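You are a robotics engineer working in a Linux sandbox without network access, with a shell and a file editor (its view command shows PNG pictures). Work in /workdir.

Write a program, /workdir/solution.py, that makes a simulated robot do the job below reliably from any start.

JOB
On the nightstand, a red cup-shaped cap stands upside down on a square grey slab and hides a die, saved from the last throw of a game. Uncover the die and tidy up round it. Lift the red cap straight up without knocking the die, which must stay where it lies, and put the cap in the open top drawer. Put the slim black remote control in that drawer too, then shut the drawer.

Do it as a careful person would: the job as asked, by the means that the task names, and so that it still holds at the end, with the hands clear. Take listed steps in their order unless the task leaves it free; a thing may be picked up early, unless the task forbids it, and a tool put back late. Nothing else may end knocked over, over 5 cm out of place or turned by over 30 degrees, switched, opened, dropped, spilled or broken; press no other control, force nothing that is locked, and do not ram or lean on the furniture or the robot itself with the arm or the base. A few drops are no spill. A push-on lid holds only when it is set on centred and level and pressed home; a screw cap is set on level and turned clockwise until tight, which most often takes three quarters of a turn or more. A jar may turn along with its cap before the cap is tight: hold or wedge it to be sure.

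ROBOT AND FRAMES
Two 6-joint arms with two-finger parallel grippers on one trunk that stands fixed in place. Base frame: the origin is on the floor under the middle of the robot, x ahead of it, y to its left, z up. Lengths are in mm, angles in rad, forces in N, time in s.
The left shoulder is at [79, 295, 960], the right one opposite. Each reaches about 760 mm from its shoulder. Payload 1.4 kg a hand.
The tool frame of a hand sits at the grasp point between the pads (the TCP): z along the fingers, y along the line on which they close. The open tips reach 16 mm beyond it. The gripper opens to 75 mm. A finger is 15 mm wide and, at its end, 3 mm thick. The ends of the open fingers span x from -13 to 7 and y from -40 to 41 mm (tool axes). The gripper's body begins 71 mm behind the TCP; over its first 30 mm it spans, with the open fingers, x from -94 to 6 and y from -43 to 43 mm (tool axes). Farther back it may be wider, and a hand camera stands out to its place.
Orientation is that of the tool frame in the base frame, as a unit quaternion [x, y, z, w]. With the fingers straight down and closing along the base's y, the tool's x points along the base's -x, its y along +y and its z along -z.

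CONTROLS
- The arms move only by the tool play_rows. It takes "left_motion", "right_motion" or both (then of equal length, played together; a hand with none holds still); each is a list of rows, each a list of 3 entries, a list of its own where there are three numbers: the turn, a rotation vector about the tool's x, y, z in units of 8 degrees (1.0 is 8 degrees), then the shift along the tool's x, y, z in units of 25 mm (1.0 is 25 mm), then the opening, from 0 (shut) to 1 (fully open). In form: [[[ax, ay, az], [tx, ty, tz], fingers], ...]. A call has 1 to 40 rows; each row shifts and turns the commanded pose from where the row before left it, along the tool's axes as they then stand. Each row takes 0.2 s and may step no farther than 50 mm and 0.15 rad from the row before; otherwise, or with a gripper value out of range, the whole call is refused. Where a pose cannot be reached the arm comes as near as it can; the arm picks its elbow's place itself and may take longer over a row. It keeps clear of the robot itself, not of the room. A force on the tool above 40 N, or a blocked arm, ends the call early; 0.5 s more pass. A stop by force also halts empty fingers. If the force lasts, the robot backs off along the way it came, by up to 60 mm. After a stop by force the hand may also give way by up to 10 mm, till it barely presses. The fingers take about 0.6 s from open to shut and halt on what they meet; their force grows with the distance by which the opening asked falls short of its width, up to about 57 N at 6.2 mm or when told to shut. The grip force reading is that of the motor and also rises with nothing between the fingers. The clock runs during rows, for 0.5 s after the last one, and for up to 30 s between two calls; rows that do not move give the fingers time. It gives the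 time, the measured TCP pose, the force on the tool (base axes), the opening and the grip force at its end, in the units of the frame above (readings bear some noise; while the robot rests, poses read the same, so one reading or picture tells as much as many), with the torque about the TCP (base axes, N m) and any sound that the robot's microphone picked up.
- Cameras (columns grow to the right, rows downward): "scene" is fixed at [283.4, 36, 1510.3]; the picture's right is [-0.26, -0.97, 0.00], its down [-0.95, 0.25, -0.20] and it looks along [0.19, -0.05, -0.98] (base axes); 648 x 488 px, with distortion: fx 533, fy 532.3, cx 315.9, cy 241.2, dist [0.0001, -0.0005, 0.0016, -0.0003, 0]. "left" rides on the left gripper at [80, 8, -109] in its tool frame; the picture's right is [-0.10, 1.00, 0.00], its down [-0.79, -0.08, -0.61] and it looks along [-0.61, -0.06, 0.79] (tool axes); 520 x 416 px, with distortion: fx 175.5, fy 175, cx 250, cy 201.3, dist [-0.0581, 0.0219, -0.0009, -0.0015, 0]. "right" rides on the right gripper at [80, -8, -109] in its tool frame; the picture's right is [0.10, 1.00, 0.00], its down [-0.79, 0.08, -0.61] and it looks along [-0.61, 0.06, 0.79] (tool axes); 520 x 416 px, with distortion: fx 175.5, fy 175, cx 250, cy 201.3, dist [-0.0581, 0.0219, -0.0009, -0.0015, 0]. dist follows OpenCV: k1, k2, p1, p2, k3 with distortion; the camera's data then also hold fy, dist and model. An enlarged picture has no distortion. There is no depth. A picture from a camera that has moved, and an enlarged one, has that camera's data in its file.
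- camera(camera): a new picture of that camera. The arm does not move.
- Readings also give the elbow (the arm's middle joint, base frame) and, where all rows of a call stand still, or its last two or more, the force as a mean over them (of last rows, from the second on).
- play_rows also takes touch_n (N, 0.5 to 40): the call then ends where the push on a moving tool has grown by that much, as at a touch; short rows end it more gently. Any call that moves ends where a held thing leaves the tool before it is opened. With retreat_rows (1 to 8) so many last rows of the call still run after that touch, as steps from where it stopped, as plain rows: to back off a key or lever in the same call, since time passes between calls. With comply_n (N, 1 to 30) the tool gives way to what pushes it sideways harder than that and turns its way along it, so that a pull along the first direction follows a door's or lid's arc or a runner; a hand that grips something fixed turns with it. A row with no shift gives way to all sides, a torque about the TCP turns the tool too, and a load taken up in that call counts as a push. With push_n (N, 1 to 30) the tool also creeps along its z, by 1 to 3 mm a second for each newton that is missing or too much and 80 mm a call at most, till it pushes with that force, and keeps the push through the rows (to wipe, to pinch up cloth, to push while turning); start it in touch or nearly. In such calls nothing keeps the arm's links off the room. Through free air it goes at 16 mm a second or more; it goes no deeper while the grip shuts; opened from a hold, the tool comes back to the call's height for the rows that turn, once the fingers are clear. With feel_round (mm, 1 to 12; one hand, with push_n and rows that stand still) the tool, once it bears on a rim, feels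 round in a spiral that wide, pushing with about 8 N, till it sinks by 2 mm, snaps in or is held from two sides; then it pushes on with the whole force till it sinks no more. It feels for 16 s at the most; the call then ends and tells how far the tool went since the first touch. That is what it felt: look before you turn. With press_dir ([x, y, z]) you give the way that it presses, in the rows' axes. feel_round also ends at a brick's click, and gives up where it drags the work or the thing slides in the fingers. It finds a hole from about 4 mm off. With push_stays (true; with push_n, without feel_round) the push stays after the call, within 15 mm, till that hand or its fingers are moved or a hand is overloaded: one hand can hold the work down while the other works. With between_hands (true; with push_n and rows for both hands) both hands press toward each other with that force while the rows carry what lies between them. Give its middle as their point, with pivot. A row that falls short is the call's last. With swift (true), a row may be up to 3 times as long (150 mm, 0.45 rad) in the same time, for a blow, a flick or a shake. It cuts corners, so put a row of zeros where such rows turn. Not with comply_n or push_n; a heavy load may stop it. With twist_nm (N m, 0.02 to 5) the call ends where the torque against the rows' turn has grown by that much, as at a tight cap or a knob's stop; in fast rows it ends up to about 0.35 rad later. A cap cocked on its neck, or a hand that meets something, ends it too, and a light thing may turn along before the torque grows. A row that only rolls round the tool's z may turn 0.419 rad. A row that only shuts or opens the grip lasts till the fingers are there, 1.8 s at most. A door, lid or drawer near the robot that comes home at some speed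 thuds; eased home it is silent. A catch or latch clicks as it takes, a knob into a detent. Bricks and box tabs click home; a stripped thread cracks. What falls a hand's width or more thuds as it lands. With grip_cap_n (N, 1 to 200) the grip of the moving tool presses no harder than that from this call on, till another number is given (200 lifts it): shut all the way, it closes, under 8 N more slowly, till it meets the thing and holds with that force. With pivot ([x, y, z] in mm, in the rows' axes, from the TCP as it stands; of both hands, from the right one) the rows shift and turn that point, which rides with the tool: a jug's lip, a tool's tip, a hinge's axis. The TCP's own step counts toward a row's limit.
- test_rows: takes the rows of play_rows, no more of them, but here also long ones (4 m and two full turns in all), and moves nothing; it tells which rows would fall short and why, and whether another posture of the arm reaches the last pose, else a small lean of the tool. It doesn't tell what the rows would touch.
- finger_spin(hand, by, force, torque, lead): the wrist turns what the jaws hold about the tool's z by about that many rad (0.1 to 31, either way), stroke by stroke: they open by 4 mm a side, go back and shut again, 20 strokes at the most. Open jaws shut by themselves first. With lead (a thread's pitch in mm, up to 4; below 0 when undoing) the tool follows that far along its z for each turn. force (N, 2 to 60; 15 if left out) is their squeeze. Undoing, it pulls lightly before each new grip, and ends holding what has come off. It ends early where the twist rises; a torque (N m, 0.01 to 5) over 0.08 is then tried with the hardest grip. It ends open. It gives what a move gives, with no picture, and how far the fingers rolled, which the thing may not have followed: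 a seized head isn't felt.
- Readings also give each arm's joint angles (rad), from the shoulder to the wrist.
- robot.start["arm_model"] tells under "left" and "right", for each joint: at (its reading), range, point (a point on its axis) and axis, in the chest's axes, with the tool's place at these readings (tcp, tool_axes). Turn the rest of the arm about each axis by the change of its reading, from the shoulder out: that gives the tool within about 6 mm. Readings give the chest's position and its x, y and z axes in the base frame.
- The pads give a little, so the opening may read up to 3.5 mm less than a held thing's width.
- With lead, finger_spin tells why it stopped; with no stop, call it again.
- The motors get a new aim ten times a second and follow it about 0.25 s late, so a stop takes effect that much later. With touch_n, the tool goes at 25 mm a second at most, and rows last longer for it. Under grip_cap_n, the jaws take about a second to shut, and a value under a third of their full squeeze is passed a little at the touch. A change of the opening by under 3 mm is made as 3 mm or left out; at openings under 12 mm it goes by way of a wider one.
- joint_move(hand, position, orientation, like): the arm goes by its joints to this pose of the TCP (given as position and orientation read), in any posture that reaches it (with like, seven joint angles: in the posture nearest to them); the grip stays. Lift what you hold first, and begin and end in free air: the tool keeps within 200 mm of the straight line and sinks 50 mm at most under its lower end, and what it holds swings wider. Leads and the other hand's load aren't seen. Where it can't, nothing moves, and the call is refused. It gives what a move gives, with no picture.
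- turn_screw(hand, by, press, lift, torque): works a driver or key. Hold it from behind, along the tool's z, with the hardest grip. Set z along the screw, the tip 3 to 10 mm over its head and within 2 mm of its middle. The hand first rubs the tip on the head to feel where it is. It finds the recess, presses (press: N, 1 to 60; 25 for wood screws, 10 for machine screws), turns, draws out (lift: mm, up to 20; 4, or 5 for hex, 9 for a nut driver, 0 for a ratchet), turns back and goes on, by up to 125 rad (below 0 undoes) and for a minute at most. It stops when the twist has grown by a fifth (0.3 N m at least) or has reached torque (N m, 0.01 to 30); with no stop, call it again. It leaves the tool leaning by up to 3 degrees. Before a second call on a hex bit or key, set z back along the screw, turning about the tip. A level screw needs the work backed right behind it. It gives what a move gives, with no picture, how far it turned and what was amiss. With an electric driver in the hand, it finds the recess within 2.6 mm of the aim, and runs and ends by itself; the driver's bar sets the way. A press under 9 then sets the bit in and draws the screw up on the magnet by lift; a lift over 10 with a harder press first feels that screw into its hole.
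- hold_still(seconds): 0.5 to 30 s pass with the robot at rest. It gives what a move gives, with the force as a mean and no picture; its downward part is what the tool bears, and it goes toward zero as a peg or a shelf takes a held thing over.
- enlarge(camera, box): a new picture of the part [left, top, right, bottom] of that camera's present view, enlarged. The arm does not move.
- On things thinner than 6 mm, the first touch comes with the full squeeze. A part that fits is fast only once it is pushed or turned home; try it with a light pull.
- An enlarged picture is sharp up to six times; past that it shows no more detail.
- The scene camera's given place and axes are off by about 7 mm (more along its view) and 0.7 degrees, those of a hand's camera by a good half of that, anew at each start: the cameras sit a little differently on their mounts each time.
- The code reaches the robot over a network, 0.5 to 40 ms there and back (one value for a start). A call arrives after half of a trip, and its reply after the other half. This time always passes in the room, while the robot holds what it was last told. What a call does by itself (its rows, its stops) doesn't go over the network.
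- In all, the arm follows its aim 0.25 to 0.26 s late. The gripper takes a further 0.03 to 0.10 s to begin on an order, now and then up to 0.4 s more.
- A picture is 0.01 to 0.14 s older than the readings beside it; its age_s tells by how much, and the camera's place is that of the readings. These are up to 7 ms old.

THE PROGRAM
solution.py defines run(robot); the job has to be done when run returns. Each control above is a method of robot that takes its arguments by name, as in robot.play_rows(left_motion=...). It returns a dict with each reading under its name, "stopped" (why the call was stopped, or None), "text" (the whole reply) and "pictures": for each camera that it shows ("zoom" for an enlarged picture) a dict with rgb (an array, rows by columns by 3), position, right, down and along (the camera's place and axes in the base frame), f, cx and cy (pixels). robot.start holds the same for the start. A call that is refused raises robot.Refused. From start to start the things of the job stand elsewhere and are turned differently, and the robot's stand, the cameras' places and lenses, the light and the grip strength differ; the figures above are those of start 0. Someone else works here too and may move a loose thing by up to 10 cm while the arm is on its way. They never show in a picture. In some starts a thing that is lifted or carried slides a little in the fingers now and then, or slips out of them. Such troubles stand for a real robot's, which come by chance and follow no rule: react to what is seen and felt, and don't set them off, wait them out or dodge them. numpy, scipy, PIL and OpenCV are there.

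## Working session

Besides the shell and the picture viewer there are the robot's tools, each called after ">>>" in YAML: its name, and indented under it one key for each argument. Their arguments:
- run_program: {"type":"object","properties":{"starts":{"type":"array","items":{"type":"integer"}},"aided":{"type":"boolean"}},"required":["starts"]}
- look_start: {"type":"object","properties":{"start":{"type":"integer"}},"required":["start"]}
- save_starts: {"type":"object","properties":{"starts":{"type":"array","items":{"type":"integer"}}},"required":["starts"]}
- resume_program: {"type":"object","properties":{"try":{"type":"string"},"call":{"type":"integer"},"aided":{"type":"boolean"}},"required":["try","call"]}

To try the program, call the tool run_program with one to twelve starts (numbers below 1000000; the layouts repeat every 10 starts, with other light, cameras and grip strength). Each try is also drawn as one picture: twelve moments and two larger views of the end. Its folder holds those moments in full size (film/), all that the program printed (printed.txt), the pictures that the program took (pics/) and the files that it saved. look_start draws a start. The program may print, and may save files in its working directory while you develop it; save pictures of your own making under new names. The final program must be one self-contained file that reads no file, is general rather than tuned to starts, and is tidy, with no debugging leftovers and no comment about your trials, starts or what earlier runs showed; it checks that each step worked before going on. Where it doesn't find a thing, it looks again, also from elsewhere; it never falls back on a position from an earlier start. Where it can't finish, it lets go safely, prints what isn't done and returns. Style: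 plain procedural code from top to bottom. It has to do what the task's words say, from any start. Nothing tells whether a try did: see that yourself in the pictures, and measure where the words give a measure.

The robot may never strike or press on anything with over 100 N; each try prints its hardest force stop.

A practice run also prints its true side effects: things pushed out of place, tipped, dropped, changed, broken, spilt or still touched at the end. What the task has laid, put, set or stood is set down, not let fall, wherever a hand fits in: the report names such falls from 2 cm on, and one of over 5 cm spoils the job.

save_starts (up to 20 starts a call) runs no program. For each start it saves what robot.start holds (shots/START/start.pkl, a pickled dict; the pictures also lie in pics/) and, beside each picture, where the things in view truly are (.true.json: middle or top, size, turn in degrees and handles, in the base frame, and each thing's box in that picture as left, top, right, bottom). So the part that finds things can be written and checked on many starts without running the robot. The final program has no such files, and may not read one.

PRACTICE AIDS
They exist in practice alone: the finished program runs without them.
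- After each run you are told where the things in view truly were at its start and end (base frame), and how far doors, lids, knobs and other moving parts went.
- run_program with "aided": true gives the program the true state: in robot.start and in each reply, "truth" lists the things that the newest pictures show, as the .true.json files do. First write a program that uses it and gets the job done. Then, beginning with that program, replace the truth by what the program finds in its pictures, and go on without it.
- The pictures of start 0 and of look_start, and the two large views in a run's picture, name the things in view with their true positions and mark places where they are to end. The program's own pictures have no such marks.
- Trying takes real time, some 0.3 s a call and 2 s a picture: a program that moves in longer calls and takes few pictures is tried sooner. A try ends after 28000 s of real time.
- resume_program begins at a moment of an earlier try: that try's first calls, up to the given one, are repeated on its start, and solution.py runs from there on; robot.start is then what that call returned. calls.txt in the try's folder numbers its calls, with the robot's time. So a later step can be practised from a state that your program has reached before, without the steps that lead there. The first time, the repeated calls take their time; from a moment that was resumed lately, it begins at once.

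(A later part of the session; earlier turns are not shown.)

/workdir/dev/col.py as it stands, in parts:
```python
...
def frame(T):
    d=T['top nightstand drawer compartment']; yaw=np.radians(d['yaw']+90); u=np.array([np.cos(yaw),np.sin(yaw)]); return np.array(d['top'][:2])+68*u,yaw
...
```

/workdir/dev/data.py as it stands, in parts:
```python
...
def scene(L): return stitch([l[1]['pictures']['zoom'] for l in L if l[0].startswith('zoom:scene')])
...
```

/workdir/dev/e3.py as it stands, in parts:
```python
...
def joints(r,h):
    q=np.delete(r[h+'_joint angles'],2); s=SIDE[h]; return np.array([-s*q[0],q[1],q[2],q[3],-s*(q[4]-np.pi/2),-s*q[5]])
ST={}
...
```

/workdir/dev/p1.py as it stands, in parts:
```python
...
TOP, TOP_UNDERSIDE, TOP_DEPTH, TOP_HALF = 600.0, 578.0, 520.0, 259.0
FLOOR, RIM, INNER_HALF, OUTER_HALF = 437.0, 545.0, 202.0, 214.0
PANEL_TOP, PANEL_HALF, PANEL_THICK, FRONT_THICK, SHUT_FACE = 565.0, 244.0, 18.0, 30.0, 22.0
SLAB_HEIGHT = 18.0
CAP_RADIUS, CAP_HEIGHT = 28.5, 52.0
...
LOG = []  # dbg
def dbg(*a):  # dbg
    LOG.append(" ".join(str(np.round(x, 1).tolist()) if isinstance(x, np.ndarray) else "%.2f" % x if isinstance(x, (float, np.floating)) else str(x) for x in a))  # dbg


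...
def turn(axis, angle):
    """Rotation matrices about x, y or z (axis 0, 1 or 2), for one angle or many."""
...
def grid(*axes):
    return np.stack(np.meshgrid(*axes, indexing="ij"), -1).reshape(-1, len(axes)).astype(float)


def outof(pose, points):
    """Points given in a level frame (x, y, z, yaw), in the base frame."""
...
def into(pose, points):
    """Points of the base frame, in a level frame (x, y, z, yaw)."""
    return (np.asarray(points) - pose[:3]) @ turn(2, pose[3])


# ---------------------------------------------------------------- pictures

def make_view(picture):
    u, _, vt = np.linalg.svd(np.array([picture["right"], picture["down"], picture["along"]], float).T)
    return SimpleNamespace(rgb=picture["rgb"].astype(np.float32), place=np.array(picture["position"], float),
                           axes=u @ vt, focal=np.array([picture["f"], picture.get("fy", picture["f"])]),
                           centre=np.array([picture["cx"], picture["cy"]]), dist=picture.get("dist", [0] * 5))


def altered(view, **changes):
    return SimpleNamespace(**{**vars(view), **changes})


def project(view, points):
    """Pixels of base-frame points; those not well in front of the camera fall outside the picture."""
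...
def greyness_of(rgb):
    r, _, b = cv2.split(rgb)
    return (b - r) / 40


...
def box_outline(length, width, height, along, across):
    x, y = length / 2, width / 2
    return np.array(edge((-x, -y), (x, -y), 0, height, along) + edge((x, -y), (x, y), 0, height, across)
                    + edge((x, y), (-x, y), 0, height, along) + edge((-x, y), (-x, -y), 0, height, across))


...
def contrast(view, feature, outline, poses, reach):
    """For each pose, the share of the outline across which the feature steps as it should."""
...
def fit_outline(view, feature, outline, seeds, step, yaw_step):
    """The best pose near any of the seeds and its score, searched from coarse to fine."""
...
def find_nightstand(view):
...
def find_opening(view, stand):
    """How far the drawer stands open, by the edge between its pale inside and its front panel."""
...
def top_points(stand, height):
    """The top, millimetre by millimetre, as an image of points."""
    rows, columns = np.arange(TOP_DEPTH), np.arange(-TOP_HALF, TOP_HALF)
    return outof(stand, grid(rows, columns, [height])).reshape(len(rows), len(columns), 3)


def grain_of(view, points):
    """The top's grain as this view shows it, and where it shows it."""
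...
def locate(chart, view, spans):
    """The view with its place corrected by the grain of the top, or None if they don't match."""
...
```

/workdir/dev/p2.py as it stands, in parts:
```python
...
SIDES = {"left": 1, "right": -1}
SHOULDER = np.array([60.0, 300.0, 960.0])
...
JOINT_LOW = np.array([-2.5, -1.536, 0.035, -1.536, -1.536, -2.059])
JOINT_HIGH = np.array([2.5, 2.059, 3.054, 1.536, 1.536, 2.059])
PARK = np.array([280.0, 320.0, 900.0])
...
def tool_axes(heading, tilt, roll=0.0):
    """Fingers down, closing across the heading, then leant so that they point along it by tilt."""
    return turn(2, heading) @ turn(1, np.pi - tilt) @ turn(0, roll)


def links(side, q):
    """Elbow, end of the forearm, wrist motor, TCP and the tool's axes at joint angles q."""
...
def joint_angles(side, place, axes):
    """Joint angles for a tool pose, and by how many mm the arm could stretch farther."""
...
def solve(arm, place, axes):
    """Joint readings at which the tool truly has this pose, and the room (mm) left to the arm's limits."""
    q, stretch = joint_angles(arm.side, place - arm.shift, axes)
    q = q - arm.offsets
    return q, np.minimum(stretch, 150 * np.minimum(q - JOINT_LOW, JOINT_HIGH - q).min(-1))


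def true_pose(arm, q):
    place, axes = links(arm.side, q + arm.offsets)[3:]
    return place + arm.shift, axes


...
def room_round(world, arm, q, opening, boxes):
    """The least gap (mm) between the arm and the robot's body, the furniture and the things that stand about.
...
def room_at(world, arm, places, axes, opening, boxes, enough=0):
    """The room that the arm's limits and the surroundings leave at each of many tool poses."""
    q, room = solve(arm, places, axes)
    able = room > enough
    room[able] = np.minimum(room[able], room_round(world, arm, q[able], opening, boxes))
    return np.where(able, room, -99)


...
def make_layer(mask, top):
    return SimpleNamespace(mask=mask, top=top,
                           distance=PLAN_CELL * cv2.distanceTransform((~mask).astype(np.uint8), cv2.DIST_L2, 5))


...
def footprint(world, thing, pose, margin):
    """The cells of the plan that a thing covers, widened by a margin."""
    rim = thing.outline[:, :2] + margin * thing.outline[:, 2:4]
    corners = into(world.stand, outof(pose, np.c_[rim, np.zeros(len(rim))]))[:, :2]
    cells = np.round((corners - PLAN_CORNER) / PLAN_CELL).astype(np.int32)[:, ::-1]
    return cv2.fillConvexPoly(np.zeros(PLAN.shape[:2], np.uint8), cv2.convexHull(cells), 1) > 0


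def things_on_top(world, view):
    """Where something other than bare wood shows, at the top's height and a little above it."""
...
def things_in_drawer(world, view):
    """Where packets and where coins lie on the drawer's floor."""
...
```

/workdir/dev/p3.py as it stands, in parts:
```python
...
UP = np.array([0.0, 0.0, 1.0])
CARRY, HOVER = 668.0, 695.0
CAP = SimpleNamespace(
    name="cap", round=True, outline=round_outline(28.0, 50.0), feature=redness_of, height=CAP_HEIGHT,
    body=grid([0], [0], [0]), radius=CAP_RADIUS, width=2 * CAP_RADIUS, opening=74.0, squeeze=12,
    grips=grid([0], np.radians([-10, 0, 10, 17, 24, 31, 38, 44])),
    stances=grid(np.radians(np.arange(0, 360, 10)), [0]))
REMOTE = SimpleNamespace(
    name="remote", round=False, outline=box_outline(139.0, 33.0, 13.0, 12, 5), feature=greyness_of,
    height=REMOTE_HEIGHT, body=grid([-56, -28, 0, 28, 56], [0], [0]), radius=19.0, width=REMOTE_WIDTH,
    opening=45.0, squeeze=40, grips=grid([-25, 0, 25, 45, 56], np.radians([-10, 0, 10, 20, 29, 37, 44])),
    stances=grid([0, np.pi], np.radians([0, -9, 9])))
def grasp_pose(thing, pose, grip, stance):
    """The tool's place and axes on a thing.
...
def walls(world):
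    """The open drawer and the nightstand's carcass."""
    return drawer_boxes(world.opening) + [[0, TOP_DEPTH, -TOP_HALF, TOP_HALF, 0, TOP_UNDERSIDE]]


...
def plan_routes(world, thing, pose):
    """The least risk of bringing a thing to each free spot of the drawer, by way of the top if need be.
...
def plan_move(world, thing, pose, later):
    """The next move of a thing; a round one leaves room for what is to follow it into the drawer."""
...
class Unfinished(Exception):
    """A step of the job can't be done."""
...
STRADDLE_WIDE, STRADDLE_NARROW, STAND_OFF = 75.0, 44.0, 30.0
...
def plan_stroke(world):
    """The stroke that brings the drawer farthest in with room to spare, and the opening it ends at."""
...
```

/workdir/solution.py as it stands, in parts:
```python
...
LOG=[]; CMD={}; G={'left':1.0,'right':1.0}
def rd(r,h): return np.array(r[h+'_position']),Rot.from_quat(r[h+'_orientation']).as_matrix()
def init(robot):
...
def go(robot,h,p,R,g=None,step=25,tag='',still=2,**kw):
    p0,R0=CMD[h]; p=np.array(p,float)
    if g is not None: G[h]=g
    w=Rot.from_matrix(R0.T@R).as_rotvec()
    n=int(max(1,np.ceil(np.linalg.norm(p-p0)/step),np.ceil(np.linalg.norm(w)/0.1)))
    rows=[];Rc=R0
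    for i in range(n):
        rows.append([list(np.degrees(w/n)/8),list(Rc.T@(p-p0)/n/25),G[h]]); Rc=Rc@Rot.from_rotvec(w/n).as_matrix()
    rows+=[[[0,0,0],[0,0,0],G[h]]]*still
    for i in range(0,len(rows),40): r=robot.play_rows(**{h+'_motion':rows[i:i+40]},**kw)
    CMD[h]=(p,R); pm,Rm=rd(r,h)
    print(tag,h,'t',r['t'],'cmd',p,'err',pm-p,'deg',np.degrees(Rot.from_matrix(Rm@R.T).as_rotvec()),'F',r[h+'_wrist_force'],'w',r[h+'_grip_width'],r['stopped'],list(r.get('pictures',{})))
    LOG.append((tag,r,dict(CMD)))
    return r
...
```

```bash
cd /workdir/dev; cat > p4.py <<'E'


# ---------------------------------------------------------------- moving an arm

FRICTION = np.array([3, 13, 5, 3, 3, 3]) * 1e-3
NEAR_ENOUGH = np.array([1, 1.5, 2, 3, 4, 6]) * 1e-3
FULL_OPENING = 75.0


def tool_reading(arm, reply):
    return (np.array(reply[arm.name + "_position"], float),
            Rotation.from_quat(reply[arm.name + "_orientation"]).as_matrix())


def take_readings(arm, reply):
    a = np.delete(reply[arm.name + "_joint angles"], 2)
    arm.q = np.array([-arm.side * a[0], a[1], a[2], a[3], -arm.side * (a[4] - np.pi / 2), -arm.side * a[5]])
    arm.width = reply[arm.name + "_grip_width"]
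    arm.force = np.array(reply[arm.name + "_wrist_force"])


def make_arm(robot, name):
    """An arm's state: what it reads and was last told, and what is known of its errors."""
    arm = SimpleNamespace(name=name, side=SIDES[name], offsets=np.zeros(6), shift=np.zeros(3), sightings=[],
                          opening=FULL_OPENING, mount_score=0.0, parked=False)
    take_readings(arm, robot.start)
    arm.aim = arm.q
    view, (place, axes) = make_view(robot.start["pictures"][name]), tool_reading(arm, robot.start)
    arm.stated_mount = arm.mount = (view.place - place) @ axes
    arm.mount_axes = axes.T @ view.axes
    return arm


def play(world, arm, path, **options):
    """Lead an arm through a list of joint angles, one row each; False if it was cut short."""
    arm.parked = False
    path = np.clip(path, np.maximum(JOINT_LOW + 0.01, [-9, -9, 0.3, -9, -9, -9]), JOINT_HIGH - 0.01)
    for first in range(0, len(path), 40):
        part = np.vstack([arm.aim, path[first:first + 40]])
        places, axes = links(arm.side, part)[3:]
        turns = np.degrees(Rotation.from_matrix(np.swapaxes(axes[:-1], 1, 2) @ axes[1:]).as_rotvec()) / 8
        shifts = np.einsum("nji,nj->ni", axes[:-1], np.diff(places, axis=0)) / 25
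        rows = [[a, b, float(arm.opening / FULL_OPENING)] for a, b in zip(turns.tolist(), shifts.tolist())]
        reply = world.robot.play_rows(**{arm.name + "_motion": rows}, **options)
        take_readings(arm, reply)
        if reply["stopped"] or "out of reach" in reply["text"]:
            dbg("CUT", reply["t"], reply["stopped"], reply["text"][-300:].replace("\n", " "))  # dbg
            arm.aim = arm.q
            return False
        arm.aim = part[-1]
    return True


def between(arm, start, end, step):
    """Joint angles from start to end, at most about step mm of the tool's way apart."""
    way = np.linalg.norm(np.diff(links(arm.side, np.linspace(start, end, 9))[3], axis=0), axis=1).sum()
    count = int(max(way / step, np.abs(end - start).sum() / 0.09)) + 1
    return np.linspace(start, end, count + 1)[1:]


def travel(world, arm, place, axes, step=22):
    """Go by the joints to a pose in free air, round by a higher or farther one if the direct way is tight."""
    goal = solve(arm, place, axes)[0]
    middle, middle_axes = true_pose(arm, (arm.aim + goal) / 2)
    detours = [solve(arm, middle + offset, middle_axes) for offset in grid([0, 50, 100], [0], [0, 50, 100])[1:]]
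    paths = [between(arm, arm.aim, goal, step)] + [
        np.vstack([between(arm, arm.aim, via, step), between(arm, via, goal, step)])
        for via, room in detours if room > 0]
    low = min(place[2], true_pose(arm, arm.aim)[0][2]) - 5
    rooms = [min(room_round(world, arm, path, arm.opening, walls(world)).min(),
                 20 + true_pose(arm, path)[0][:, 2].min() - low, 20) for path in paths]
    dbg("travel", arm.name, "path", int(np.argmax(rooms)), "room", max(rooms))  # dbg
    return play(world, arm, np.vstack([paths[int(np.argmax(rooms))], goal]))


def creep(world, arm, place, axes, step=5):
    """One move toward a pose. Each joint is first led through its friction, and keeps the lead it needed."""
    error = solve(arm, place, axes)[0] - arm.q
    moving, way, lead = np.abs(error) > NEAR_ENOUGH, np.sign(error), arm.aim - arm.q
    start = arm.q + np.where(moving, way * np.maximum(way * lead, FRICTION), lead)
    return play(world, arm, np.vstack([start, between(arm, start, start + moving * error, step)]))


def glide(world, arm, place, axes, stride=45, step=12):
    """Go to a pose along a straight line, with a correction after every stride."""
    start = true_pose(arm, arm.q)[0]
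    count = int(np.linalg.norm(place - start) / stride) + 1
    return all(creep(world, arm, stop, axes, step) for stop in np.linspace(start, place, count + 1)[1:])


def settle(world, arm, place, axes, within=1.5):
    for _ in range(4):
        if np.linalg.norm(true_pose(arm, arm.q)[0] - place) < within or not creep(world, arm, place, axes):
            break
    dbg("settle", true_pose(arm, arm.q)[0] - place, "lead", (arm.aim - arm.q) * 1e3)  # dbg
    return np.linalg.norm(true_pose(arm, arm.q)[0] - place)


def set_fingers(world, arm, opening, **options):
    arm.opening = opening
    play(world, arm, [arm.aim] * 6, **options)


def rise_to(world, arm, height):
    place, axes = true_pose(arm, arm.q)
    if place[2] < height - 5:
        glide(world, arm, np.r_[place[:2], height], axes, stride=70, step=20)


def park(world, arm):
    """Put a hand where it is clear of the furniture and out of the scene camera's way."""
    if arm.parked:
        return
    place, axes = PARK * [1, arm.side, 1], tool_axes(0.0, 0.0)
    if arm.sightings:
        travel(world, arm, *true_pose(arm, joint_angles(arm.side, place, axes)[0]), step=35)
    take_readings(arm, world.robot.joint_move(hand=arm.name, position=place.tolist(),
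                                              orientation=Rotation.from_matrix(axes).as_quat().tolist()))
    arm.aim, arm.parked = joint_angles(arm.side, place, axes)[0], True


# ---------------------------------------------------------------- looking

FINGER_EDGES = [(12, 2.5, -5), (8, 3.0, -10), (4, 3.7, -12), (0, 4.4, -16.7), (-5, 5.3, -20), (-10, 6.2, -23.5),
                (-15, 7.4, -26.4), (-20, 9.4, -29.8), (-25, 11.5, -33)]


def find_mount(world, arm):
    """Correct the hand camera's place on the hand by where it sees the open fingers."""
    view = make_view(world.robot.enlarge(camera=arm.name, box=[165, 140, 340, 280])["pictures"]["zoom"])
    view = altered(view, place=arm.stated_mount, axes=arm.mount_axes)
    half = arm.width / 2
    outline = np.array([row for s in (1, -1) for z, thick, back in FINGER_EDGES
                        for row in ([7, s * (half + thick), 0, s, z, z, 1], [back, s * half, 0, -s, z, z, 1])])
    darkness = -2 * np.log(cv2.GaussianBlur(view.rgb[..., 0], (0, 0), 1.0) + 15)
    best = np.zeros(4)
    for step, reach in ((2, 2.5), (0.6, 1.2), (0.2, 0.6)):
        tries = best + step * grid(range(-5, 6), range(-5, 6), range(-5, 6), [0])
        scores = contrast(view, darkness, outline, tries, reach) - 1e-4 * (tries ** 2).sum(1)
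        best = tries[scores.argmax()]
    dbg("mount", arm.name, best[:3], scores.max())  # dbg
    if scores.max() > max(arm.mount_score, 0.3):
        arm.mount, arm.mount_score = arm.stated_mount - best[:3], scores.max()


def learn_errors(arm):
    """Fit joint offsets and a shift to the hand's sightings; the newest counts most."""
    readings, places, axes = map(np.array, zip(*arm.sightings[-8:]))
    axes = axes @ arm.mount_axes.T
    places = places - axes @ arm.mount
    weights = np.r_[np.full(len(readings) - 1, 0.25), 1][:, None]

    def misses(x):
        place, tool = links(arm.side, readings + x[3:])[3:]
        twist = Rotation.from_matrix(tool @ np.swapaxes(axes, 1, 2)).as_rotvec()
        return np.r_[(weights * np.c_[(place + x[:3] - places) / 0.7, twist / 0.005]).ravel(),
                     x / [12, 12, 12, 0.015, 0.015, 0.02, 0.05, 0.05, 0.05]]

    before = true_pose(arm, arm.q)  # dbg
    x = least_squares(misses, np.r_[arm.shift, arm.offsets], x_scale=[1] * 3 + [0.003] * 6).x
    arm.shift, arm.offsets = x[:3], x[3:]
    dbg("look", arm.name, locate.info[:2], "surprise", places[-1] - before[0], np.degrees(Rotation.from_matrix(axes[-1] @ before[1].T).as_rotvec()), "shift", arm.shift, "offs", np.degrees(arm.offsets))  # dbg


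def hand_view(world, arm, match=True):
    """A picture from a hand; where it shows enough of the top, it also tells where the hand truly is."""
    place, axes = true_pose(arm, arm.q)
    view = altered(make_view(world.robot.camera(camera=arm.name)["pictures"][arm.name]),
                   place=place + axes @ arm.mount, axes=axes @ arm.mount_axes)
    if not match:
        return view
    located = locate(world, view, (16, 6, 3) if arm.sightings else (45, 20, 8, 3))
    if located is None or arm.sightings and np.linalg.norm(located.place - view.place) > 25:
        dbg("look", arm.name, "no match", getattr(locate, "info", None))  # dbg
        return view
    arm.sightings.append((arm.q, located.place, located.axes))
    learn_errors(arm)
    return located


def scene_view(world, corners):
    """The scene camera's enlarged picture of the space between some corners of the nightstand's frame."""
    pixels = project(world.scene, outof(world.stand, corners))
    size = np.array(world.scene.rgb.shape[1::-1])
    low, high = np.clip(pixels.min(0) - 5, 0, size), np.clip(pixels.max(0) + 5, 0, size)
    return make_view(world.robot.enlarge(camera="scene", box=[int(x) for x in (*low, *high)])["pictures"]["zoom"])


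def view_of_top(world):
    return scene_view(world, grid([0, 400], [-TOP_HALF, TOP_HALF], [TOP]))


def view_of_drawer(world):
    return scene_view(world, grid([-300, 0], [-OUTER_HALF, OUTER_HALF], [FLOOR, PANEL_TOP]))


def lookout(world, arm, target):
    """Bring a hand to where its camera sees a place of the nightstand's frame, and take a picture."""
    spots = outof(world.stand, grid(np.arange(-250, 301, 25), np.arange(-250, 251, 25), [765]))
    heading = np.arctan2(spots[:, 1] - arm.side * SHOULDER[1], spots[:, 0] - SHOULDER[0])
    axes = tool_axes(heading, np.radians(15))
    seen = spots + 40 * turn(2, heading)[:, :, 0]
    cost = np.linalg.norm(into(world.stand, seen)[:, :2] - target, axis=1)
    best = np.where(room_at(world, arm, spots, axes, FULL_OPENING, walls(world)) > 30, cost, np.inf).argmin()
    arm.opening = FULL_OPENING
    travel(world, arm, spots[best], axes[best], step=35)
    if arm.mount_score < 0.7:
        find_mount(world, arm)
    return hand_view(world, arm)


def find_on(world, view, thing, height, near=None):
    """The pose of a thing that lies at this height, on the top or in the drawer; None if it isn't seen."""
    yaws = [0] if thing.round else np.radians(np.arange(0, 180, 10))
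    depths = np.arange(0, 450, 10) if height >= TOP else np.arange(SHUT_FACE - world.opening + FRONT_THICK, 10, 10)
    half = TOP_HALF if height >= TOP else INNER_HALF
    seeds = grid(depths, np.arange(-half, half, 10), [height], yaws)
    seeds[:, :3] = outof(world.stand, seeds[:, :3])
    if near is not None:
        seeds = seeds[np.linalg.norm(seeds[:, :2] - near[:2], axis=1) < 25]
    pose, score = fit_outline(view, thing.feature(view.rgb), thing.outline, seeds, 10, 0 if thing.round else 0.17)
    dbg("find", thing.name, into(world.stand, pose[:3]), "yaw", np.degrees(pose[3]) % 180, "score", score)  # dbg
    return pose if score > 0.5 else None


def find_slab(world, view):
    seeds = grid(np.arange(40, 450, 10), np.arange(-220, 221, 10), [TOP], np.radians(np.arange(0, 90, 10)))
    seeds[:, :3] = outof(world.stand, seeds[:, :3])
    pose, score = fit_outline(view, greyness_of(view.rgb), SLAB.outline, seeds, 10, 0.17)
    dbg("slab", into(world.stand, pose[:3]), score)  # dbg
    return pose if score > 0.45 else None


def on_slab(world, pose):
    return world.slab is not None and np.abs(into(world.slab, pose[:3])[:2]).max() < 45


def find_thing(world, top_view, drawer_view, thing):
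    pose = find_on(world, top_view, thing, TOP)
    if pose is None:
        return find_on(world, drawer_view, thing, FLOOR)
    if thing.round and on_slab(world, pose):
        return find_on(world, top_view, thing, TOP + SLAB_HEIGHT)
    return pose


def search(world, thing):
    """Look for a thing again with each hand, and with the scene camera while that hand is elsewhere."""
    for target, arm in itertools.product(([200, 80], [-110, 0], [200, -100]), world.arms):
        view = lookout(world, arm, target)
        pose = find_thing(world, view, view, thing)
        if pose is None:
            pose = find_thing(world, view_of_top(world), view_of_drawer(world), thing)
        park(world, arm)
        if pose is not None:
            return pose
    raise Unfinished(f"the {thing.name} is nowhere to be seen")


def survey(world):
    """With the hands parked, note the drawer's opening and what stands on the top and lies in the drawer."""
    for arm in world.arms:
        park(world, arm)
    top_view, drawer_view = view_of_top(world), view_of_drawer(world)
    world.opening = find_opening(drawer_view, world.stand) or world.opening
    world.grain, world.seen = grain_of(top_view, top_points(world.stand, TOP))
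    world.clutter = things_on_top(world, top_view)
    world.packets, coins = things_in_drawer(world, drawer_view)
    world.coins = make_layer(coins, FLOOR)
    slab = find_slab(world, top_view)
    world.slab = world.slab if slab is None else slab
    dbg("survey opening", world.opening)  # dbg
    return top_view, drawer_view


def set_layers(world, thing, poses):
    """What a hand has to keep clear of while it moves this thing."""
    cap, others = poses["cap"], world.clutter & ~footprint(world, thing, poses[thing.name], 30 if thing.round else 8)
    packets = world.packets & ~footprint(world, thing, poses[thing.name], 25)
    world.layers = [make_layer(others, TOP + 20), make_layer(packets, FLOOR + 18)]
    if not thing.round:
        world.layers.append(make_layer(footprint(world, CAP, cap, 0), cap[2] + CAP_HEIGHT))
    if world.slab is not None and not on_slab(world, cap):
        world.layers.append(make_layer(footprint(world, SLAB, world.slab, -15), TOP + SLAB_HEIGHT + 22))


# ---------------------------------------------------------------- the steps of the job

SLAB = SimpleNamespace(outline=box_outline(89.0, 89.0, 17.0, 8, 8))


def find_again(world, view, thing, pose):
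    """A thing's pose as a hand sees it, with its heading kept; None if it is no longer there."""
    seen = find_on(world, view, thing, pose[2], near=pose)
    if seen is None:
        return None
    seen[3] = pose[3] + (0 if thing.round else (seen[3] - pose[3] + np.pi / 2) % np.pi - np.pi / 2)
    dbg("   moved by", seen[:2] - pose[:2], np.degrees(seen[3] - pose[3]))  # dbg
    return seen if np.linalg.norm(seen[:2] - pose[:2]) < 18 and abs(seen[3] - pose[3]) < 0.15 else None


def holds(arm, thing):
    return thing.width - 9 < arm.width < thing.width + 6


def pick_up(world, thing, pose, move):
    """Take a thing and lift it straight up; False if it has moved or isn't held."""
    arm = move.arm
    place, axes = grasp_pose(thing, pose, move.grip, move.take)
    room = room_round(world, arm, solve(arm, place, axes)[0], thing.opening, walls(world))
    arm.opening = min(thing.opening + np.clip(room - 12, 0, 14), FULL_OPENING)
    if not travel(world, arm, place + (HOVER - pose[2]) * UP, axes):
        return False
    for rise in (48 if thing.round else 32, 0):
        pose = find_again(world, hand_view(world, arm), thing, pose)
        if pose is None:
            return False
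        place, axes = grasp_pose(thing, pose, move.grip, move.take)
        if not glide(world, arm, place + (rise or 4) * UP, axes, stride=25, step=8):
            return False
    if thing.round:
        # Arriving from below leaves every joint ready to go on upward, so that the lift starts straight.
        creep(world, arm, place - 4 * UP, axes)
    if settle(world, arm, place, axes) > 6:
        return False
    view = hand_view(world, arm, match=False); find_again(world, view, thing, pose)  # dbg
    set_fingers(world, arm, 0.0, grip_cap_n=thing.squeeze)
    dbg("gripped", arm.width, true_pose(arm, arm.q)[0] - place)  # dbg
    if not holds(arm, thing):
        return False
    start = true_pose(arm, arm.q)[0]
    for rise in (3, 6, 10, 15, 22, 30, 40) if thing.round else (5, 15, 30):
        if not creep(world, arm, start + rise * UP, axes) or not holds(arm, thing):
            return False
        dbg("   lift", true_pose(arm, arm.q)[0] - start, arm.width)  # dbg
    return glide(world, arm, start + (CARRY - pose[2]) * UP, axes) and holds(arm, thing)


def lower_to_rest(world, arm, place, axes):
    """Lower a held thing till it is borne; how far above its expected place it then is, None if it got lost."""
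    held_back = 0.0
    for _ in range(25):
        height = true_pose(arm, arm.q)[0][2]
        if not creep(world, arm, np.r_[place[:2], height - 4], axes):
            return None
        above = true_pose(arm, arm.q)[0][2] - place[2]
        sunk = height - place[2] - above
        held_back = held_back + 4 - sunk if sunk < 2 else 0.0
        dbg("   lower", true_pose(arm, arm.q)[0] - place, "held", held_back, "F", arm.force)  # dbg
        if held_back > (7 if above < 6 else 20):
            break
    return above


def put_down(world, thing, move):
    """Carry a held thing to its spot and set it down; False if it got lost on the way."""
    arm = move.arm
    place, axes = grasp_pose(thing, move.goal, move.grip, move.leave)
    above = place + (CARRY - move.goal[2]) * UP
    if not travel(world, arm, above, axes, step=18) or not holds(arm, thing):
        return False
    hand_view(world, arm)
    settle(world, arm, above, axes, within=3)
    if not glide(world, arm, place + 14 * UP, axes) or not holds(arm, thing):
        return False
    return lower_to_rest(world, arm, place, axes) is not None


def let_go(world, arm, thing):
    """Open the fingers just enough, and draw the hand straight up."""
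    if arm.opening < thing.opening:
        set_fingers(world, arm, thing.opening - 3, grip_cap_n=200)
    place, axes = true_pose(arm, arm.q)
    for rise in (6, 16, 32):
        creep(world, arm, place + rise * UP, axes)
    rise_to(world, arm, HOVER + (25 if place[2] > TOP else -15))


def stow(world, thing, poses):
    """Bring a thing into the drawer, move by move, with a fresh look before each move and after the last."""
    for _ in range(10):
        views = survey(world)
        for each in (CAP, REMOTE) if thing.round else (REMOTE,):
            pose = find_thing(world, *views, each)
            poses[each.name] = search(world, each) if pose is None else pose
        pose, later = poses[thing.name], None
        if pose[2] < TOP:
            return
        if thing.round:
            set_layers(world, REMOTE, {**poses, "cap": pose * [1, 1, 0, 0]})
            later = plan_routes(world, REMOTE, poses["remote"])[:2]
        set_layers(world, thing, poses)
        move = plan_move(world, thing, pose, later)
        if pick_up(world, thing, pose, move):
            put_down(world, thing, move)
        let_go(world, move.arm, thing)
    raise Unfinished(f"the {thing.name} could not be brought into the drawer")


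def push_drawer(world, stroke):
    """Make one stroke. The last one ends with a firm, slow push against the drawer's stop."""
    arm, axes, inward = stroke.arm, stroke.axes, stroke.inward
    entry = stroke.place - (world.opening + (0 if stroke.opening else STAND_OFF)) * inward
    arm.opening = STRADDLE_WIDE if stroke.opening else 0.0
    travel(world, arm, entry + stroke.rise, axes, step=30)
    hand_view(world, arm)
    if glide(world, arm, entry, axes):
        if stroke.opening:
            set_fingers(world, arm, stroke.opening)
        stalls = 0
        for _ in range(80):
            left = (stroke.place - true_pose(arm, arm.q)[0]) @ inward
            pushing = -arm.force @ inward
            dbg("   push left", left, "off", into(world.stand, true_pose(arm, arm.q)[0])[1:] - into(world.stand, stroke.place)[1:], "F", pushing, arm.force)  # dbg
            if stroke.stop and left < stroke.stop + 3 or stalls >= 2 and pushing > 30 or stalls >= 14:
                break
            stride = np.clip(left - stroke.stop - 12, 8, 12 if stalls else 25)
            if not creep(world, arm, stroke.place - (left - stride) * inward, axes, step=6):
                break
            gained = left - (stroke.place - true_pose(arm, arm.q)[0]) @ inward
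            stalls = stalls + 1 if gained < 0.3 * stride else 0
        world.opening = min(world.opening, max(left, 0.0))
        slack = solve(arm, stroke.place - (left + (0 if stroke.opening else 10)) * inward, axes)[0]
        play(world, arm, between(arm, arm.aim, slack, 8))
        if not stroke.opening:
            glide(world, arm, stroke.place - (left + STAND_OFF + 10) * inward, axes)
    rise_to(world, arm, (stroke.place + stroke.rise)[2])
    park(world, arm)


def shut_drawer(world):
    world.layers = [make_layer(world.clutter, TOP + 40)]
    for _ in range(5):
        stroke = plan_stroke(world)
        dbg("stroke", stroke.arm.name, stroke.opening, "from", world.opening, "to", stroke.stop, "uvz", into(world.stand, stroke.place), "z", turn(2, -world.stand[3]) @ stroke.axes[:, 2] * 10, "room", stroke.room)  # dbg
        push_drawer(world, stroke)
        seen = find_opening(view_of_drawer(world), world.stand)
        dbg("opening felt", world.opening, "seen", seen)  # dbg
        if seen is not None and seen > 70:
            world.opening = seen
        elif world.opening < 12:
            return
    raise Unfinished("the drawer is not shut")


def get_bearings(world):
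    """Find the nightstand, then let each hand find out where it truly is."""
    for arm in world.arms:
        park(world, arm)
    world.scene = make_view(world.robot.camera(camera="scene")["pictures"]["scene"])
    world.stand, score = find_nightstand(world.scene)
    world.opening = find_opening(world.scene, world.stand)
    dbg("stand", world.stand[:2], np.degrees(world.stand[3]), score, "opening", world.opening)  # dbg
    if score < 0.2 or world.opening is None:
        raise Unfinished("the nightstand with its open drawer was not found")
    survey(world)
    for arm in world.arms:
        for target in ([150, 0], [120, 120], [100, -100]):
            lookout(world, arm, target)
            if arm.sightings:
                break
        park(world, arm)


def run(robot):
    world = SimpleNamespace(robot=robot, arms=[make_arm(robot, name) for name in SIDES], layers=[], slab=None)
    poses = {}
    try:
        get_bearings(world)
        stow(world, CAP, poses)
        stow(world, REMOTE, poses)
        shut_drawer(world)
    except (Unfinished, robot.Refused) as trouble:
        print("Not done:", trouble)
    finally:  # dbg
        open("dbg.txt", "w").write("\n".join(LOG) + "\n")  # dbg
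E
cat > mk.sh <<'E'
#!/bin/bash
cd /workdir/dev; cat p1.py p2.py p3.py p4.py > ../solution.py; python3 -c "import ast;ast.parse(open('../solution.py').read())"; python3 -m pyflakes ../solution.py 2>/dev/null | head
E
chmod +x mk.sh; ./mk.sh; wc -l ../solution.py
```

```text
1076 ../solution.py
```

>>> run_program:
  starts: [6]

```text
start 6: the program ran to its end; ended at 277 s after 155 calls; force stops 0; side effects: none; picture: runs/007_start6/film.png
truly, at the start (base frame, mm): lid middle [474.0, 177.0, 644.0], turned 135.0 degrees; top nightstand drawer compartment top [453.0, -94.0, 437.0], turned -45.0 degrees; television remote middle [575.0, 213.0, 607.0], turned -145.0 degrees; top nightstand drawer middle [453.0, -93.0, 469.0], slid to 270.0 (shut 0.0, open 330.0); plaster model base middle [474.0, 177.0, 609.0], turned 135.0 degrees; remote quieter button middle [552.0, 245.0, 616.0], slid to -0.0 (shut 0.0, open 2.0); remote louder button middle [566.0, 226.0, 616.0], slid to -0.0 (shut 0.0, open 2.0); remote source button middle [579.0, 207.0, 616.0], slid to -0.0 (shut 0.0, open 2.0); remote power button middle [592.0, 188.0, 616.0], slid to -0.0 (shut 0.0, open 2.0); handheld console power button middle [638.0, 71.0, 620.0], slid to -0.0 (shut 0.0, open 2.0); handheld console right thumb stick middle [664.0, 99.0, 623.0], turned to -0.0 degrees (shut 0.0, open 20.0); nickel middle [328.0, -116.0, 438.0], turned 35.0 degrees; oat bar middle [462.0, -217.0, 445.0], turned -46.0 degrees; nickel middle [357.0, -87.0, 438.0], turned -102.0 degrees; dime middle [297.0, -87.0, 438.0], turned 3.0 degrees; dime middle [330.0, -58.0, 438.0], turned -9.0 degrees
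truly, at the end (base frame, mm): lid middle [570.0, 63.0, 463.0], turned 84.0 degrees; television remote middle [657.0, 100.0, 454.0], turned -132.0 degrees; top nightstand drawer middle [644.0, 97.0, 469.0], slid to -0.0 (shut 0.0, open 330.0); die middle [474.0, 177.0, 626.0], turned 135.0 degrees; plaster model base middle [474.0, 177.0, 609.0], turned 135.0 degrees
truly, parts that move: top nightstand drawer slides from 0 (shut) to 330 (open) mm: 270 at the start, -0 to 270 on the way, -0 at the end; remote quieter button slides from 0 (shut) to 2 (open) mm: -0 at the start, -0 to -0 on the way, -0 at the end; remote louder button slides from 0 (shut) to 2 (open) mm: -0 at the start, -0 to -0 on the way, -0 at the end; remote source button slides from 0 (shut) to 2 (open) mm: -0 at the start, -0 to -0 on the way, -0 at the end; remote power button slides from 0 (shut) to 2 (open) mm: -0 at the start, -0 to -0 on the way, -0 at the end; handheld console power button slides from 0 (shut) to 2 (open) mm: -0 at the start, -0 to -0 on the way, -0 at the end; handheld console right thumb stick turns from 0 (shut) to 20 (open) degrees: -0 at the start, -0 to -0 on the way, -0 at the end; handheld console left thumb stick turns from 0 (shut) to 20 (open) degrees: -0 at the start, -0 to -0 on the way, -0 at the end
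```

```bash
cd /workdir && ls runs dev && cat dev/p1.py
```

```text
dev:
a.png
b.png
base.py
cal0.py
col.py
data.py
e1.py
e2.py
e3.py
e4.py
g0.png
g12.png
g16.png
g4.png
g8.png
geo.pkl
geo.py
h.png
jerr.py
kin.py
mk.sh
p1.py
p2.py
p3.py
p4.py
reach.py
reg.py
reg0.pkl
s1.png
s10.png
s2.png
s3.png
s4.png
s5.png
s6.png
s7.png
s8.png
s9.png
sc0.npy
selfc.py
shots
show.py
show2.py
stitch.py
t1.py
t10.py
t2.py
t3.py
t4.py
t5.py
t6.py
t7.py
t8.py
t9.py
tile.py
truecam.py
vis.py

runs:
002_start0
003_start0
004_start2
005_start1
005_start10
005_start2
005_start3
005_start4
005_start5
005_start6
005_start7
005_start8
005_start9
007_start6
import itertools
import pickle  # dbg
from types import SimpleNamespace

import cv2
import numpy as np
from scipy.optimize import least_squares
from scipy.spatial.transform import Rotation

# Furniture, in mm. The nightstand's frame has its origin in the middle of the top's front
# edge, its first axis pointing into the nightstand and its second to the left.
TOP, TOP_UNDERSIDE, TOP_DEPTH, TOP_HALF = 600.0, 578.0, 520.0, 259.0
FLOOR, RIM, INNER_HALF, OUTER_HALF = 437.0, 545.0, 202.0, 214.0
PANEL_TOP, PANEL_HALF, PANEL_THICK, FRONT_THICK, SHUT_FACE = 565.0, 244.0, 18.0, 30.0, 22.0
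SLAB_HEIGHT = 18.0
CAP_RADIUS, CAP_HEIGHT = 28.5, 52.0
REMOTE_LENGTH, REMOTE_WIDTH, REMOTE_HEIGHT = 140.0, 34.0, 14.0

LOG = []  # dbg
def dbg(*a):  # dbg
    LOG.append(" ".join(str(np.round(x, 1).tolist()) if isinstance(x, np.ndarray) else "%.2f" % x if isinstance(x, (float, np.floating)) else str(x) for x in a))  # dbg


# ---------------------------------------------------------------- geometry

def turn(axis, angle):
    """Rotation matrices about x, y or z (axis 0, 1 or 2), for one angle or many."""
    c, s = np.cos(angle), np.sin(angle)
    i, j = (axis + 1) % 3, (axis + 2) % 3
    R = np.zeros(np.shape(angle) + (3, 3))
    R[..., axis, axis] = 1
    R[..., i, i], R[..., i, j], R[..., j, i], R[..., j, j] = c, -s, s, c
    return R


def grid(*axes):
    return np.stack(np.meshgrid(*axes, indexing="ij"), -1).reshape(-1, len(axes)).astype(float)


def outof(pose, points):
    """Points given in a level frame (x, y, z, yaw), in the base frame."""
    pose, points = np.asarray(pose), np.asarray(points)
    c, s = np.cos(pose[..., 3]), np.sin(pose[..., 3])
    return np.stack([pose[..., 0] + c * points[..., 0] - s * points[..., 1],
                     pose[..., 1] + s * points[..., 0] + c * points[..., 1],
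                     pose[..., 2] + points[..., 2]], -1)


def into(pose, points):
    """Points of the base frame, in a level frame (x, y, z, yaw)."""
    return (np.asarray(points) - pose[:3]) @ turn(2, pose[3])


# ---------------------------------------------------------------- pictures

def make_view(picture):
    u, _, vt = np.linalg.svd(np.array([picture["right"], picture["down"], picture["along"]], float).T)
    return SimpleNamespace(rgb=picture["rgb"].astype(np.float32), place=np.array(picture["position"], float),
                           axes=u @ vt, focal=np.array([picture["f"], picture.get("fy", picture["f"])]),
                           centre=np.array([picture["cx"], picture["cy"]]), dist=picture.get("dist", [0] * 5))


def altered(view, **changes):
    return SimpleNamespace(**{**vars(view), **changes})


def project(view, points):
    """Pixels of base-frame points; those not well in front of the camera fall outside the picture."""
    local = (points - view.place) @ view.axes
    xy = local[..., :2] / np.maximum(local[..., 2:], 1e-3)
    rr = (xy * xy).sum(-1, keepdims=True)
    pixels = view.centre + view.focal * xy * (1 + rr * (view.dist[0] + rr * view.dist[1]))
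    return np.where(rr < 4, pixels, -10).astype(np.float32)


def sample(view, image, points):
    """The image at the pixels of points (rows by columns by 3); NaN outside the picture."""
    pixels = project(view, points)
    return cv2.remap(image, pixels, None, cv2.INTER_LINEAR, borderValue=(np.nan,) * 3)


def paleness_of(rgb):
    """Highest for the drawer's inside, middling for the top and for grey things, lowest for the floor."""
    r, g, b = cv2.split(cv2.GaussianBlur(rgb, (0, 0), 1.0) + 1)
    return 12 * (np.clip(g / r, 0.6, 0.95) - 0.7) * np.clip(((g - b) / r - 0.08) / 0.08, 0, 1)


def redness_of(rgb):
    r, g, b = cv2.split(rgb)
    return (r - 2 * g + b) / 50


def greyness_of(rgb):
    r, _, b = cv2.split(rgb)
    return (b - r) / 40


# ---------------------------------------------------------------- finding things by their outlines

def edge(start, end, low, high, count, sign=1):
    """Samples along an upright face: place, outward normal (to the right of its run), heights, sign."""
    run = np.subtract(end, start)
    normal = np.array([run[1], -run[0]]) / np.hypot(*run)
    return [[*(start + run * k), *normal, low, high, sign] for k in (np.arange(count) + 0.5) / count]


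def box_outline(length, width, height, along, across):
    x, y = length / 2, width / 2
    return np.array(edge((-x, -y), (x, -y), 0, height, along) + edge((x, -y), (x, y), 0, height, across)
                    + edge((x, y), (-x, y), 0, height, along) + edge((-x, y), (-x, -y), 0, height, across))


def round_outline(radius, height):
    return np.array([[radius * np.cos(a), radius * np.sin(a), np.cos(a), np.sin(a), 0, height, 1]
                     for a in np.arange(32) * np.pi / 16])


def contrast(view, feature, outline, poses, reach):
    """For each pose, the share of the outline across which the feature steps as it should."""
    scores = []
    for first in range(0, len(poses), 4000):
        part = poses[first:first + 4000, None]
        points = outof(part, outline[:, [0, 1, 4]])
        normals = outof(part * [0, 0, 0, 1], outline[:, [2, 3, 4]] * [1, 1, 0])
        hidden = ((view.place - points) * normals).sum(-1) < 0
        points[..., 2] += hidden * (outline[:, 5] - outline[:, 4])
        normals[..., 2] = np.where(hidden, 0.7, -0.7) * (outline[:, 5] > outline[:, 4])
        step = sample(view, feature, points - reach * normals) - sample(view, feature, points + reach * normals)
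        scores.append(np.nan_to_num(np.tanh(step * outline[:, 6])).mean(1))
    return np.concatenate(scores)


def fit_outline(view, feature, outline, seeds, step, yaw_step):
    """The best pose near any of the seeds and its score, searched from coarse to fine."""
    moves = grid([0, -1, 1], [0, -1, 1], [0], [0, -1, 1] if yaw_step else [0]) * [1, 1, 1, yaw_step / step]
    poses = seeds[np.argsort(-contrast(view, feature, outline, seeds, step + 2))[:40]]
    while step > 0.2:
        step *= 0.7
        tries = poses[:, None] + step * moves
        scores = contrast(view, feature, outline, tries.reshape(-1, 4), step + 2).reshape(len(poses), -1)
        poses = tries[np.arange(len(poses)), scores.argmax(1)]
    return poses[scores.max(1).argmax()], scores.max()


def find_nightstand(view):
    top = (TOP_UNDERSIDE, TOP)
    outline = np.array(
        edge((0, -TOP_HALF), (400, -TOP_HALF), *top, 12) + edge((400, TOP_HALF), (0, TOP_HALF), *top, 12)
        + edge((0, 180), (0, -180), *top, 20, sign=-1)
        + edge((-200, -OUTER_HALF), (-30, -OUTER_HALF), FLOOR, RIM, 8)
        + edge((-30, OUTER_HALF), (-200, OUTER_HALF), FLOOR, RIM, 8))
    seeds = grid(np.arange(200, 800, 20), np.arange(-450, 450, 20), [0], np.radians(np.arange(-135, 136, 5)))
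    paleness = paleness_of(view.rgb)
    r, g, b = cv2.split(cv2.GaussianBlur(view.rgb, (0, 0), 1.0))
    orange = np.clip(((g - b) / np.maximum(r - b, 0.3 * r + 5) - 0.42) / 0.08, 0, 1) * (paleness < 1.5)
    fill = sum(share(view, colour, seeds, points) for colour, points in (
        (np.clip(paleness - 1, 0, 1), grid([-170, -110, -50], np.linspace(-170, 170, 6), [RIM])),
        (orange, grid([30, 120, 210, 300], np.linspace(-220, 220, 5), [TOP]))))
    near = (np.abs(seeds - seeds[fill.argmax()]) <= [100, 100, 0, 0.45]).all(1)
    return fit_outline(view, paleness, outline, seeds[near], 20, np.radians(5))


def find_opening(view, stand):
    """How far the drawer stands open, by the edge between its pale inside and its front panel."""
    back = SHUT_FACE + PANEL_THICK
    outline = np.array(edge((back, -190), (back, 190), RIM, PANEL_TOP, 30, sign=-1))
    openings = np.arange(0.0, 340.0)
    poses = np.c_[outof(stand, grid(-openings, [0], [0])), np.full(len(openings), stand[3])]
    scores = sum(contrast(view, paleness_of(view.rgb), outline, poses, reach) for reach in (3, 8)) / 2
    return openings[scores.argmax()] if scores.max() > 0.25 else None


def share(view, image, poses, points):
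    """For each pose, the image's mean over points that ride with it."""
    return np.concatenate([np.nan_to_num(sample(view, image, outof(poses[first:first + 4000, None], points))).mean(1)
                           for first in range(0, len(poses), 4000)])


# ---------------------------------------------------------------- where a hand's camera is

def bare_wood(rgb):
    r, g, b = cv2.split(cv2.GaussianBlur(np.nan_to_num(rgb), (0, 0), 1.0) + 1)
    wood = (g > 0.55 * r) & (g - b > 0.1 * r) & (r > 70)
    return cv2.morphologyEx(wood.astype(np.uint8), cv2.MORPH_CLOSE, np.ones((9, 9))) > 0


def top_points(stand, height):
    """The top, millimetre by millimetre, as an image of points."""
    rows, columns = np.arange(TOP_DEPTH), np.arange(-TOP_HALF, TOP_HALF)
    return outof(stand, grid(rows, columns, [height])).reshape(len(rows), len(columns), 3)


def grain_of(view, points):
    """The top's grain as this view shows it, and where it shows it."""
    rgb = sample(view, view.rgb, points)
    blur = ((points - view.place) ** 2).sum(-1) / (view.place[2] - TOP) / view.focal[0]
    seen = cv2.erode((bare_wood(rgb) & (blur < 6)).astype(np.float32), np.ones((9, 9)), borderValue=0)
    light = np.log(np.nan_to_num(rgb[..., 1] + rgb[..., 2]) + 20) * seen
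    fine, broad = (cv2.GaussianBlur(light, (0, 0), s) / (cv2.GaussianBlur(seen, (0, 0), s) + 1e-4) for s in (1.3, 6))
    return (fine - broad) * seen, seen


def match_patches(chart, grain, seen, half, span):
    """Patches of a view's grain found in the chart: their pixel, their shift and its certainty."""
    known = np.pad(chart.grain, span)
    matches = []
    for i, j in itertools.product(*(range(half, size - half, half) for size in grain.shape)):
        patch = np.s_[i - half:i + half + 1, j - half:j + half + 1]
        if (seen[patch] * chart.seen[patch]).mean() < 0.55:
            continue
        fit = cv2.matchTemplate(known[i - half:i + half + 2 * span + 1, j - half:j + half + 2 * span + 1],
                                grain[patch], cv2.TM_CCORR_NORMED)
        a, b = np.unravel_index(fit.argmax(), fit.shape)
        if not 0.45 < fit[a, b] < 1 or min(a, b) == 0 or max(a, b) == 2 * span:
            continue
        n = fit[a - 1:a + 2, b - 1:b + 2].astype(float)
        mixed = (n[0, 2] + n[2, 0] - n[0, 0] - n[2, 2]) / 4
        bend = np.array([[2 * n[1, 1] - n[0, 1] - n[2, 1], mixed], [mixed, 2 * n[1, 1] - n[1, 0] - n[1, 2]]])
        if np.linalg.eigvalsh(bend)[0] > 1e-4:
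            peak = np.clip(np.linalg.solve(bend, [n[2, 1] - n[0, 1], n[1, 2] - n[1, 0]]) / 2, -1, 1)
            matches.append(((i, j), peak + [a - span, b - span], np.linalg.cholesky(4 * bend / (1.05 - n[1, 1])).T))
    return [np.array(column) for column in zip(*matches)]


def shifted(view, change):
    return altered(view, place=view.place + change[:3],
                   axes=Rotation.from_rotvec(change[3:]).as_matrix() @ view.axes)


def locate(chart, view, spans):
    """The view with its place corrected by the grain of the top, or None if they don't match."""
    points = top_points(chart.stand, TOP)
    change = np.zeros(6)
    for span in spans:
        guess = shifted(view, change)
        matches = match_patches(chart, *grain_of(guess, points), 35 if span > 10 else 20, span)
        if not matches or len(matches[0]) < 5:
            return None
        pixels, shifts, certainty = matches
        rays = (points[tuple(pixels.T)] - guess.place) @ guess.axes
        marks = pixels + shifts - [0, TOP_HALF]

        def misses(change):
            moved = shifted(view, change)
            ahead = rays @ moved.axes.T
            hits = into(chart.stand, moved.place + ahead * (TOP - moved.place[2]) / ahead[:, 2:])
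            return np.einsum("nij,nj->ni", certainty, hits[:, :2] - marks)

        for slack in (8, 4, 2, 1) if span > 10 else (1, 0.5):
            change = least_squares(lambda x: np.r_[misses(x).ravel(), x[:3] / 30, x[3:] / 0.15], change,
                                   loss="cauchy", f_scale=slack, x_scale=[1, 1, 1, 0.005, 0.005, 0.005]).x
    good = (np.linalg.norm(misses(change), axis=1) < 1).sum()
    locate.info = (int(good), len(pixels), change)  # dbg
    return shifted(view, change) if good >= max(18, 0.5 * len(pixels)) else None
```

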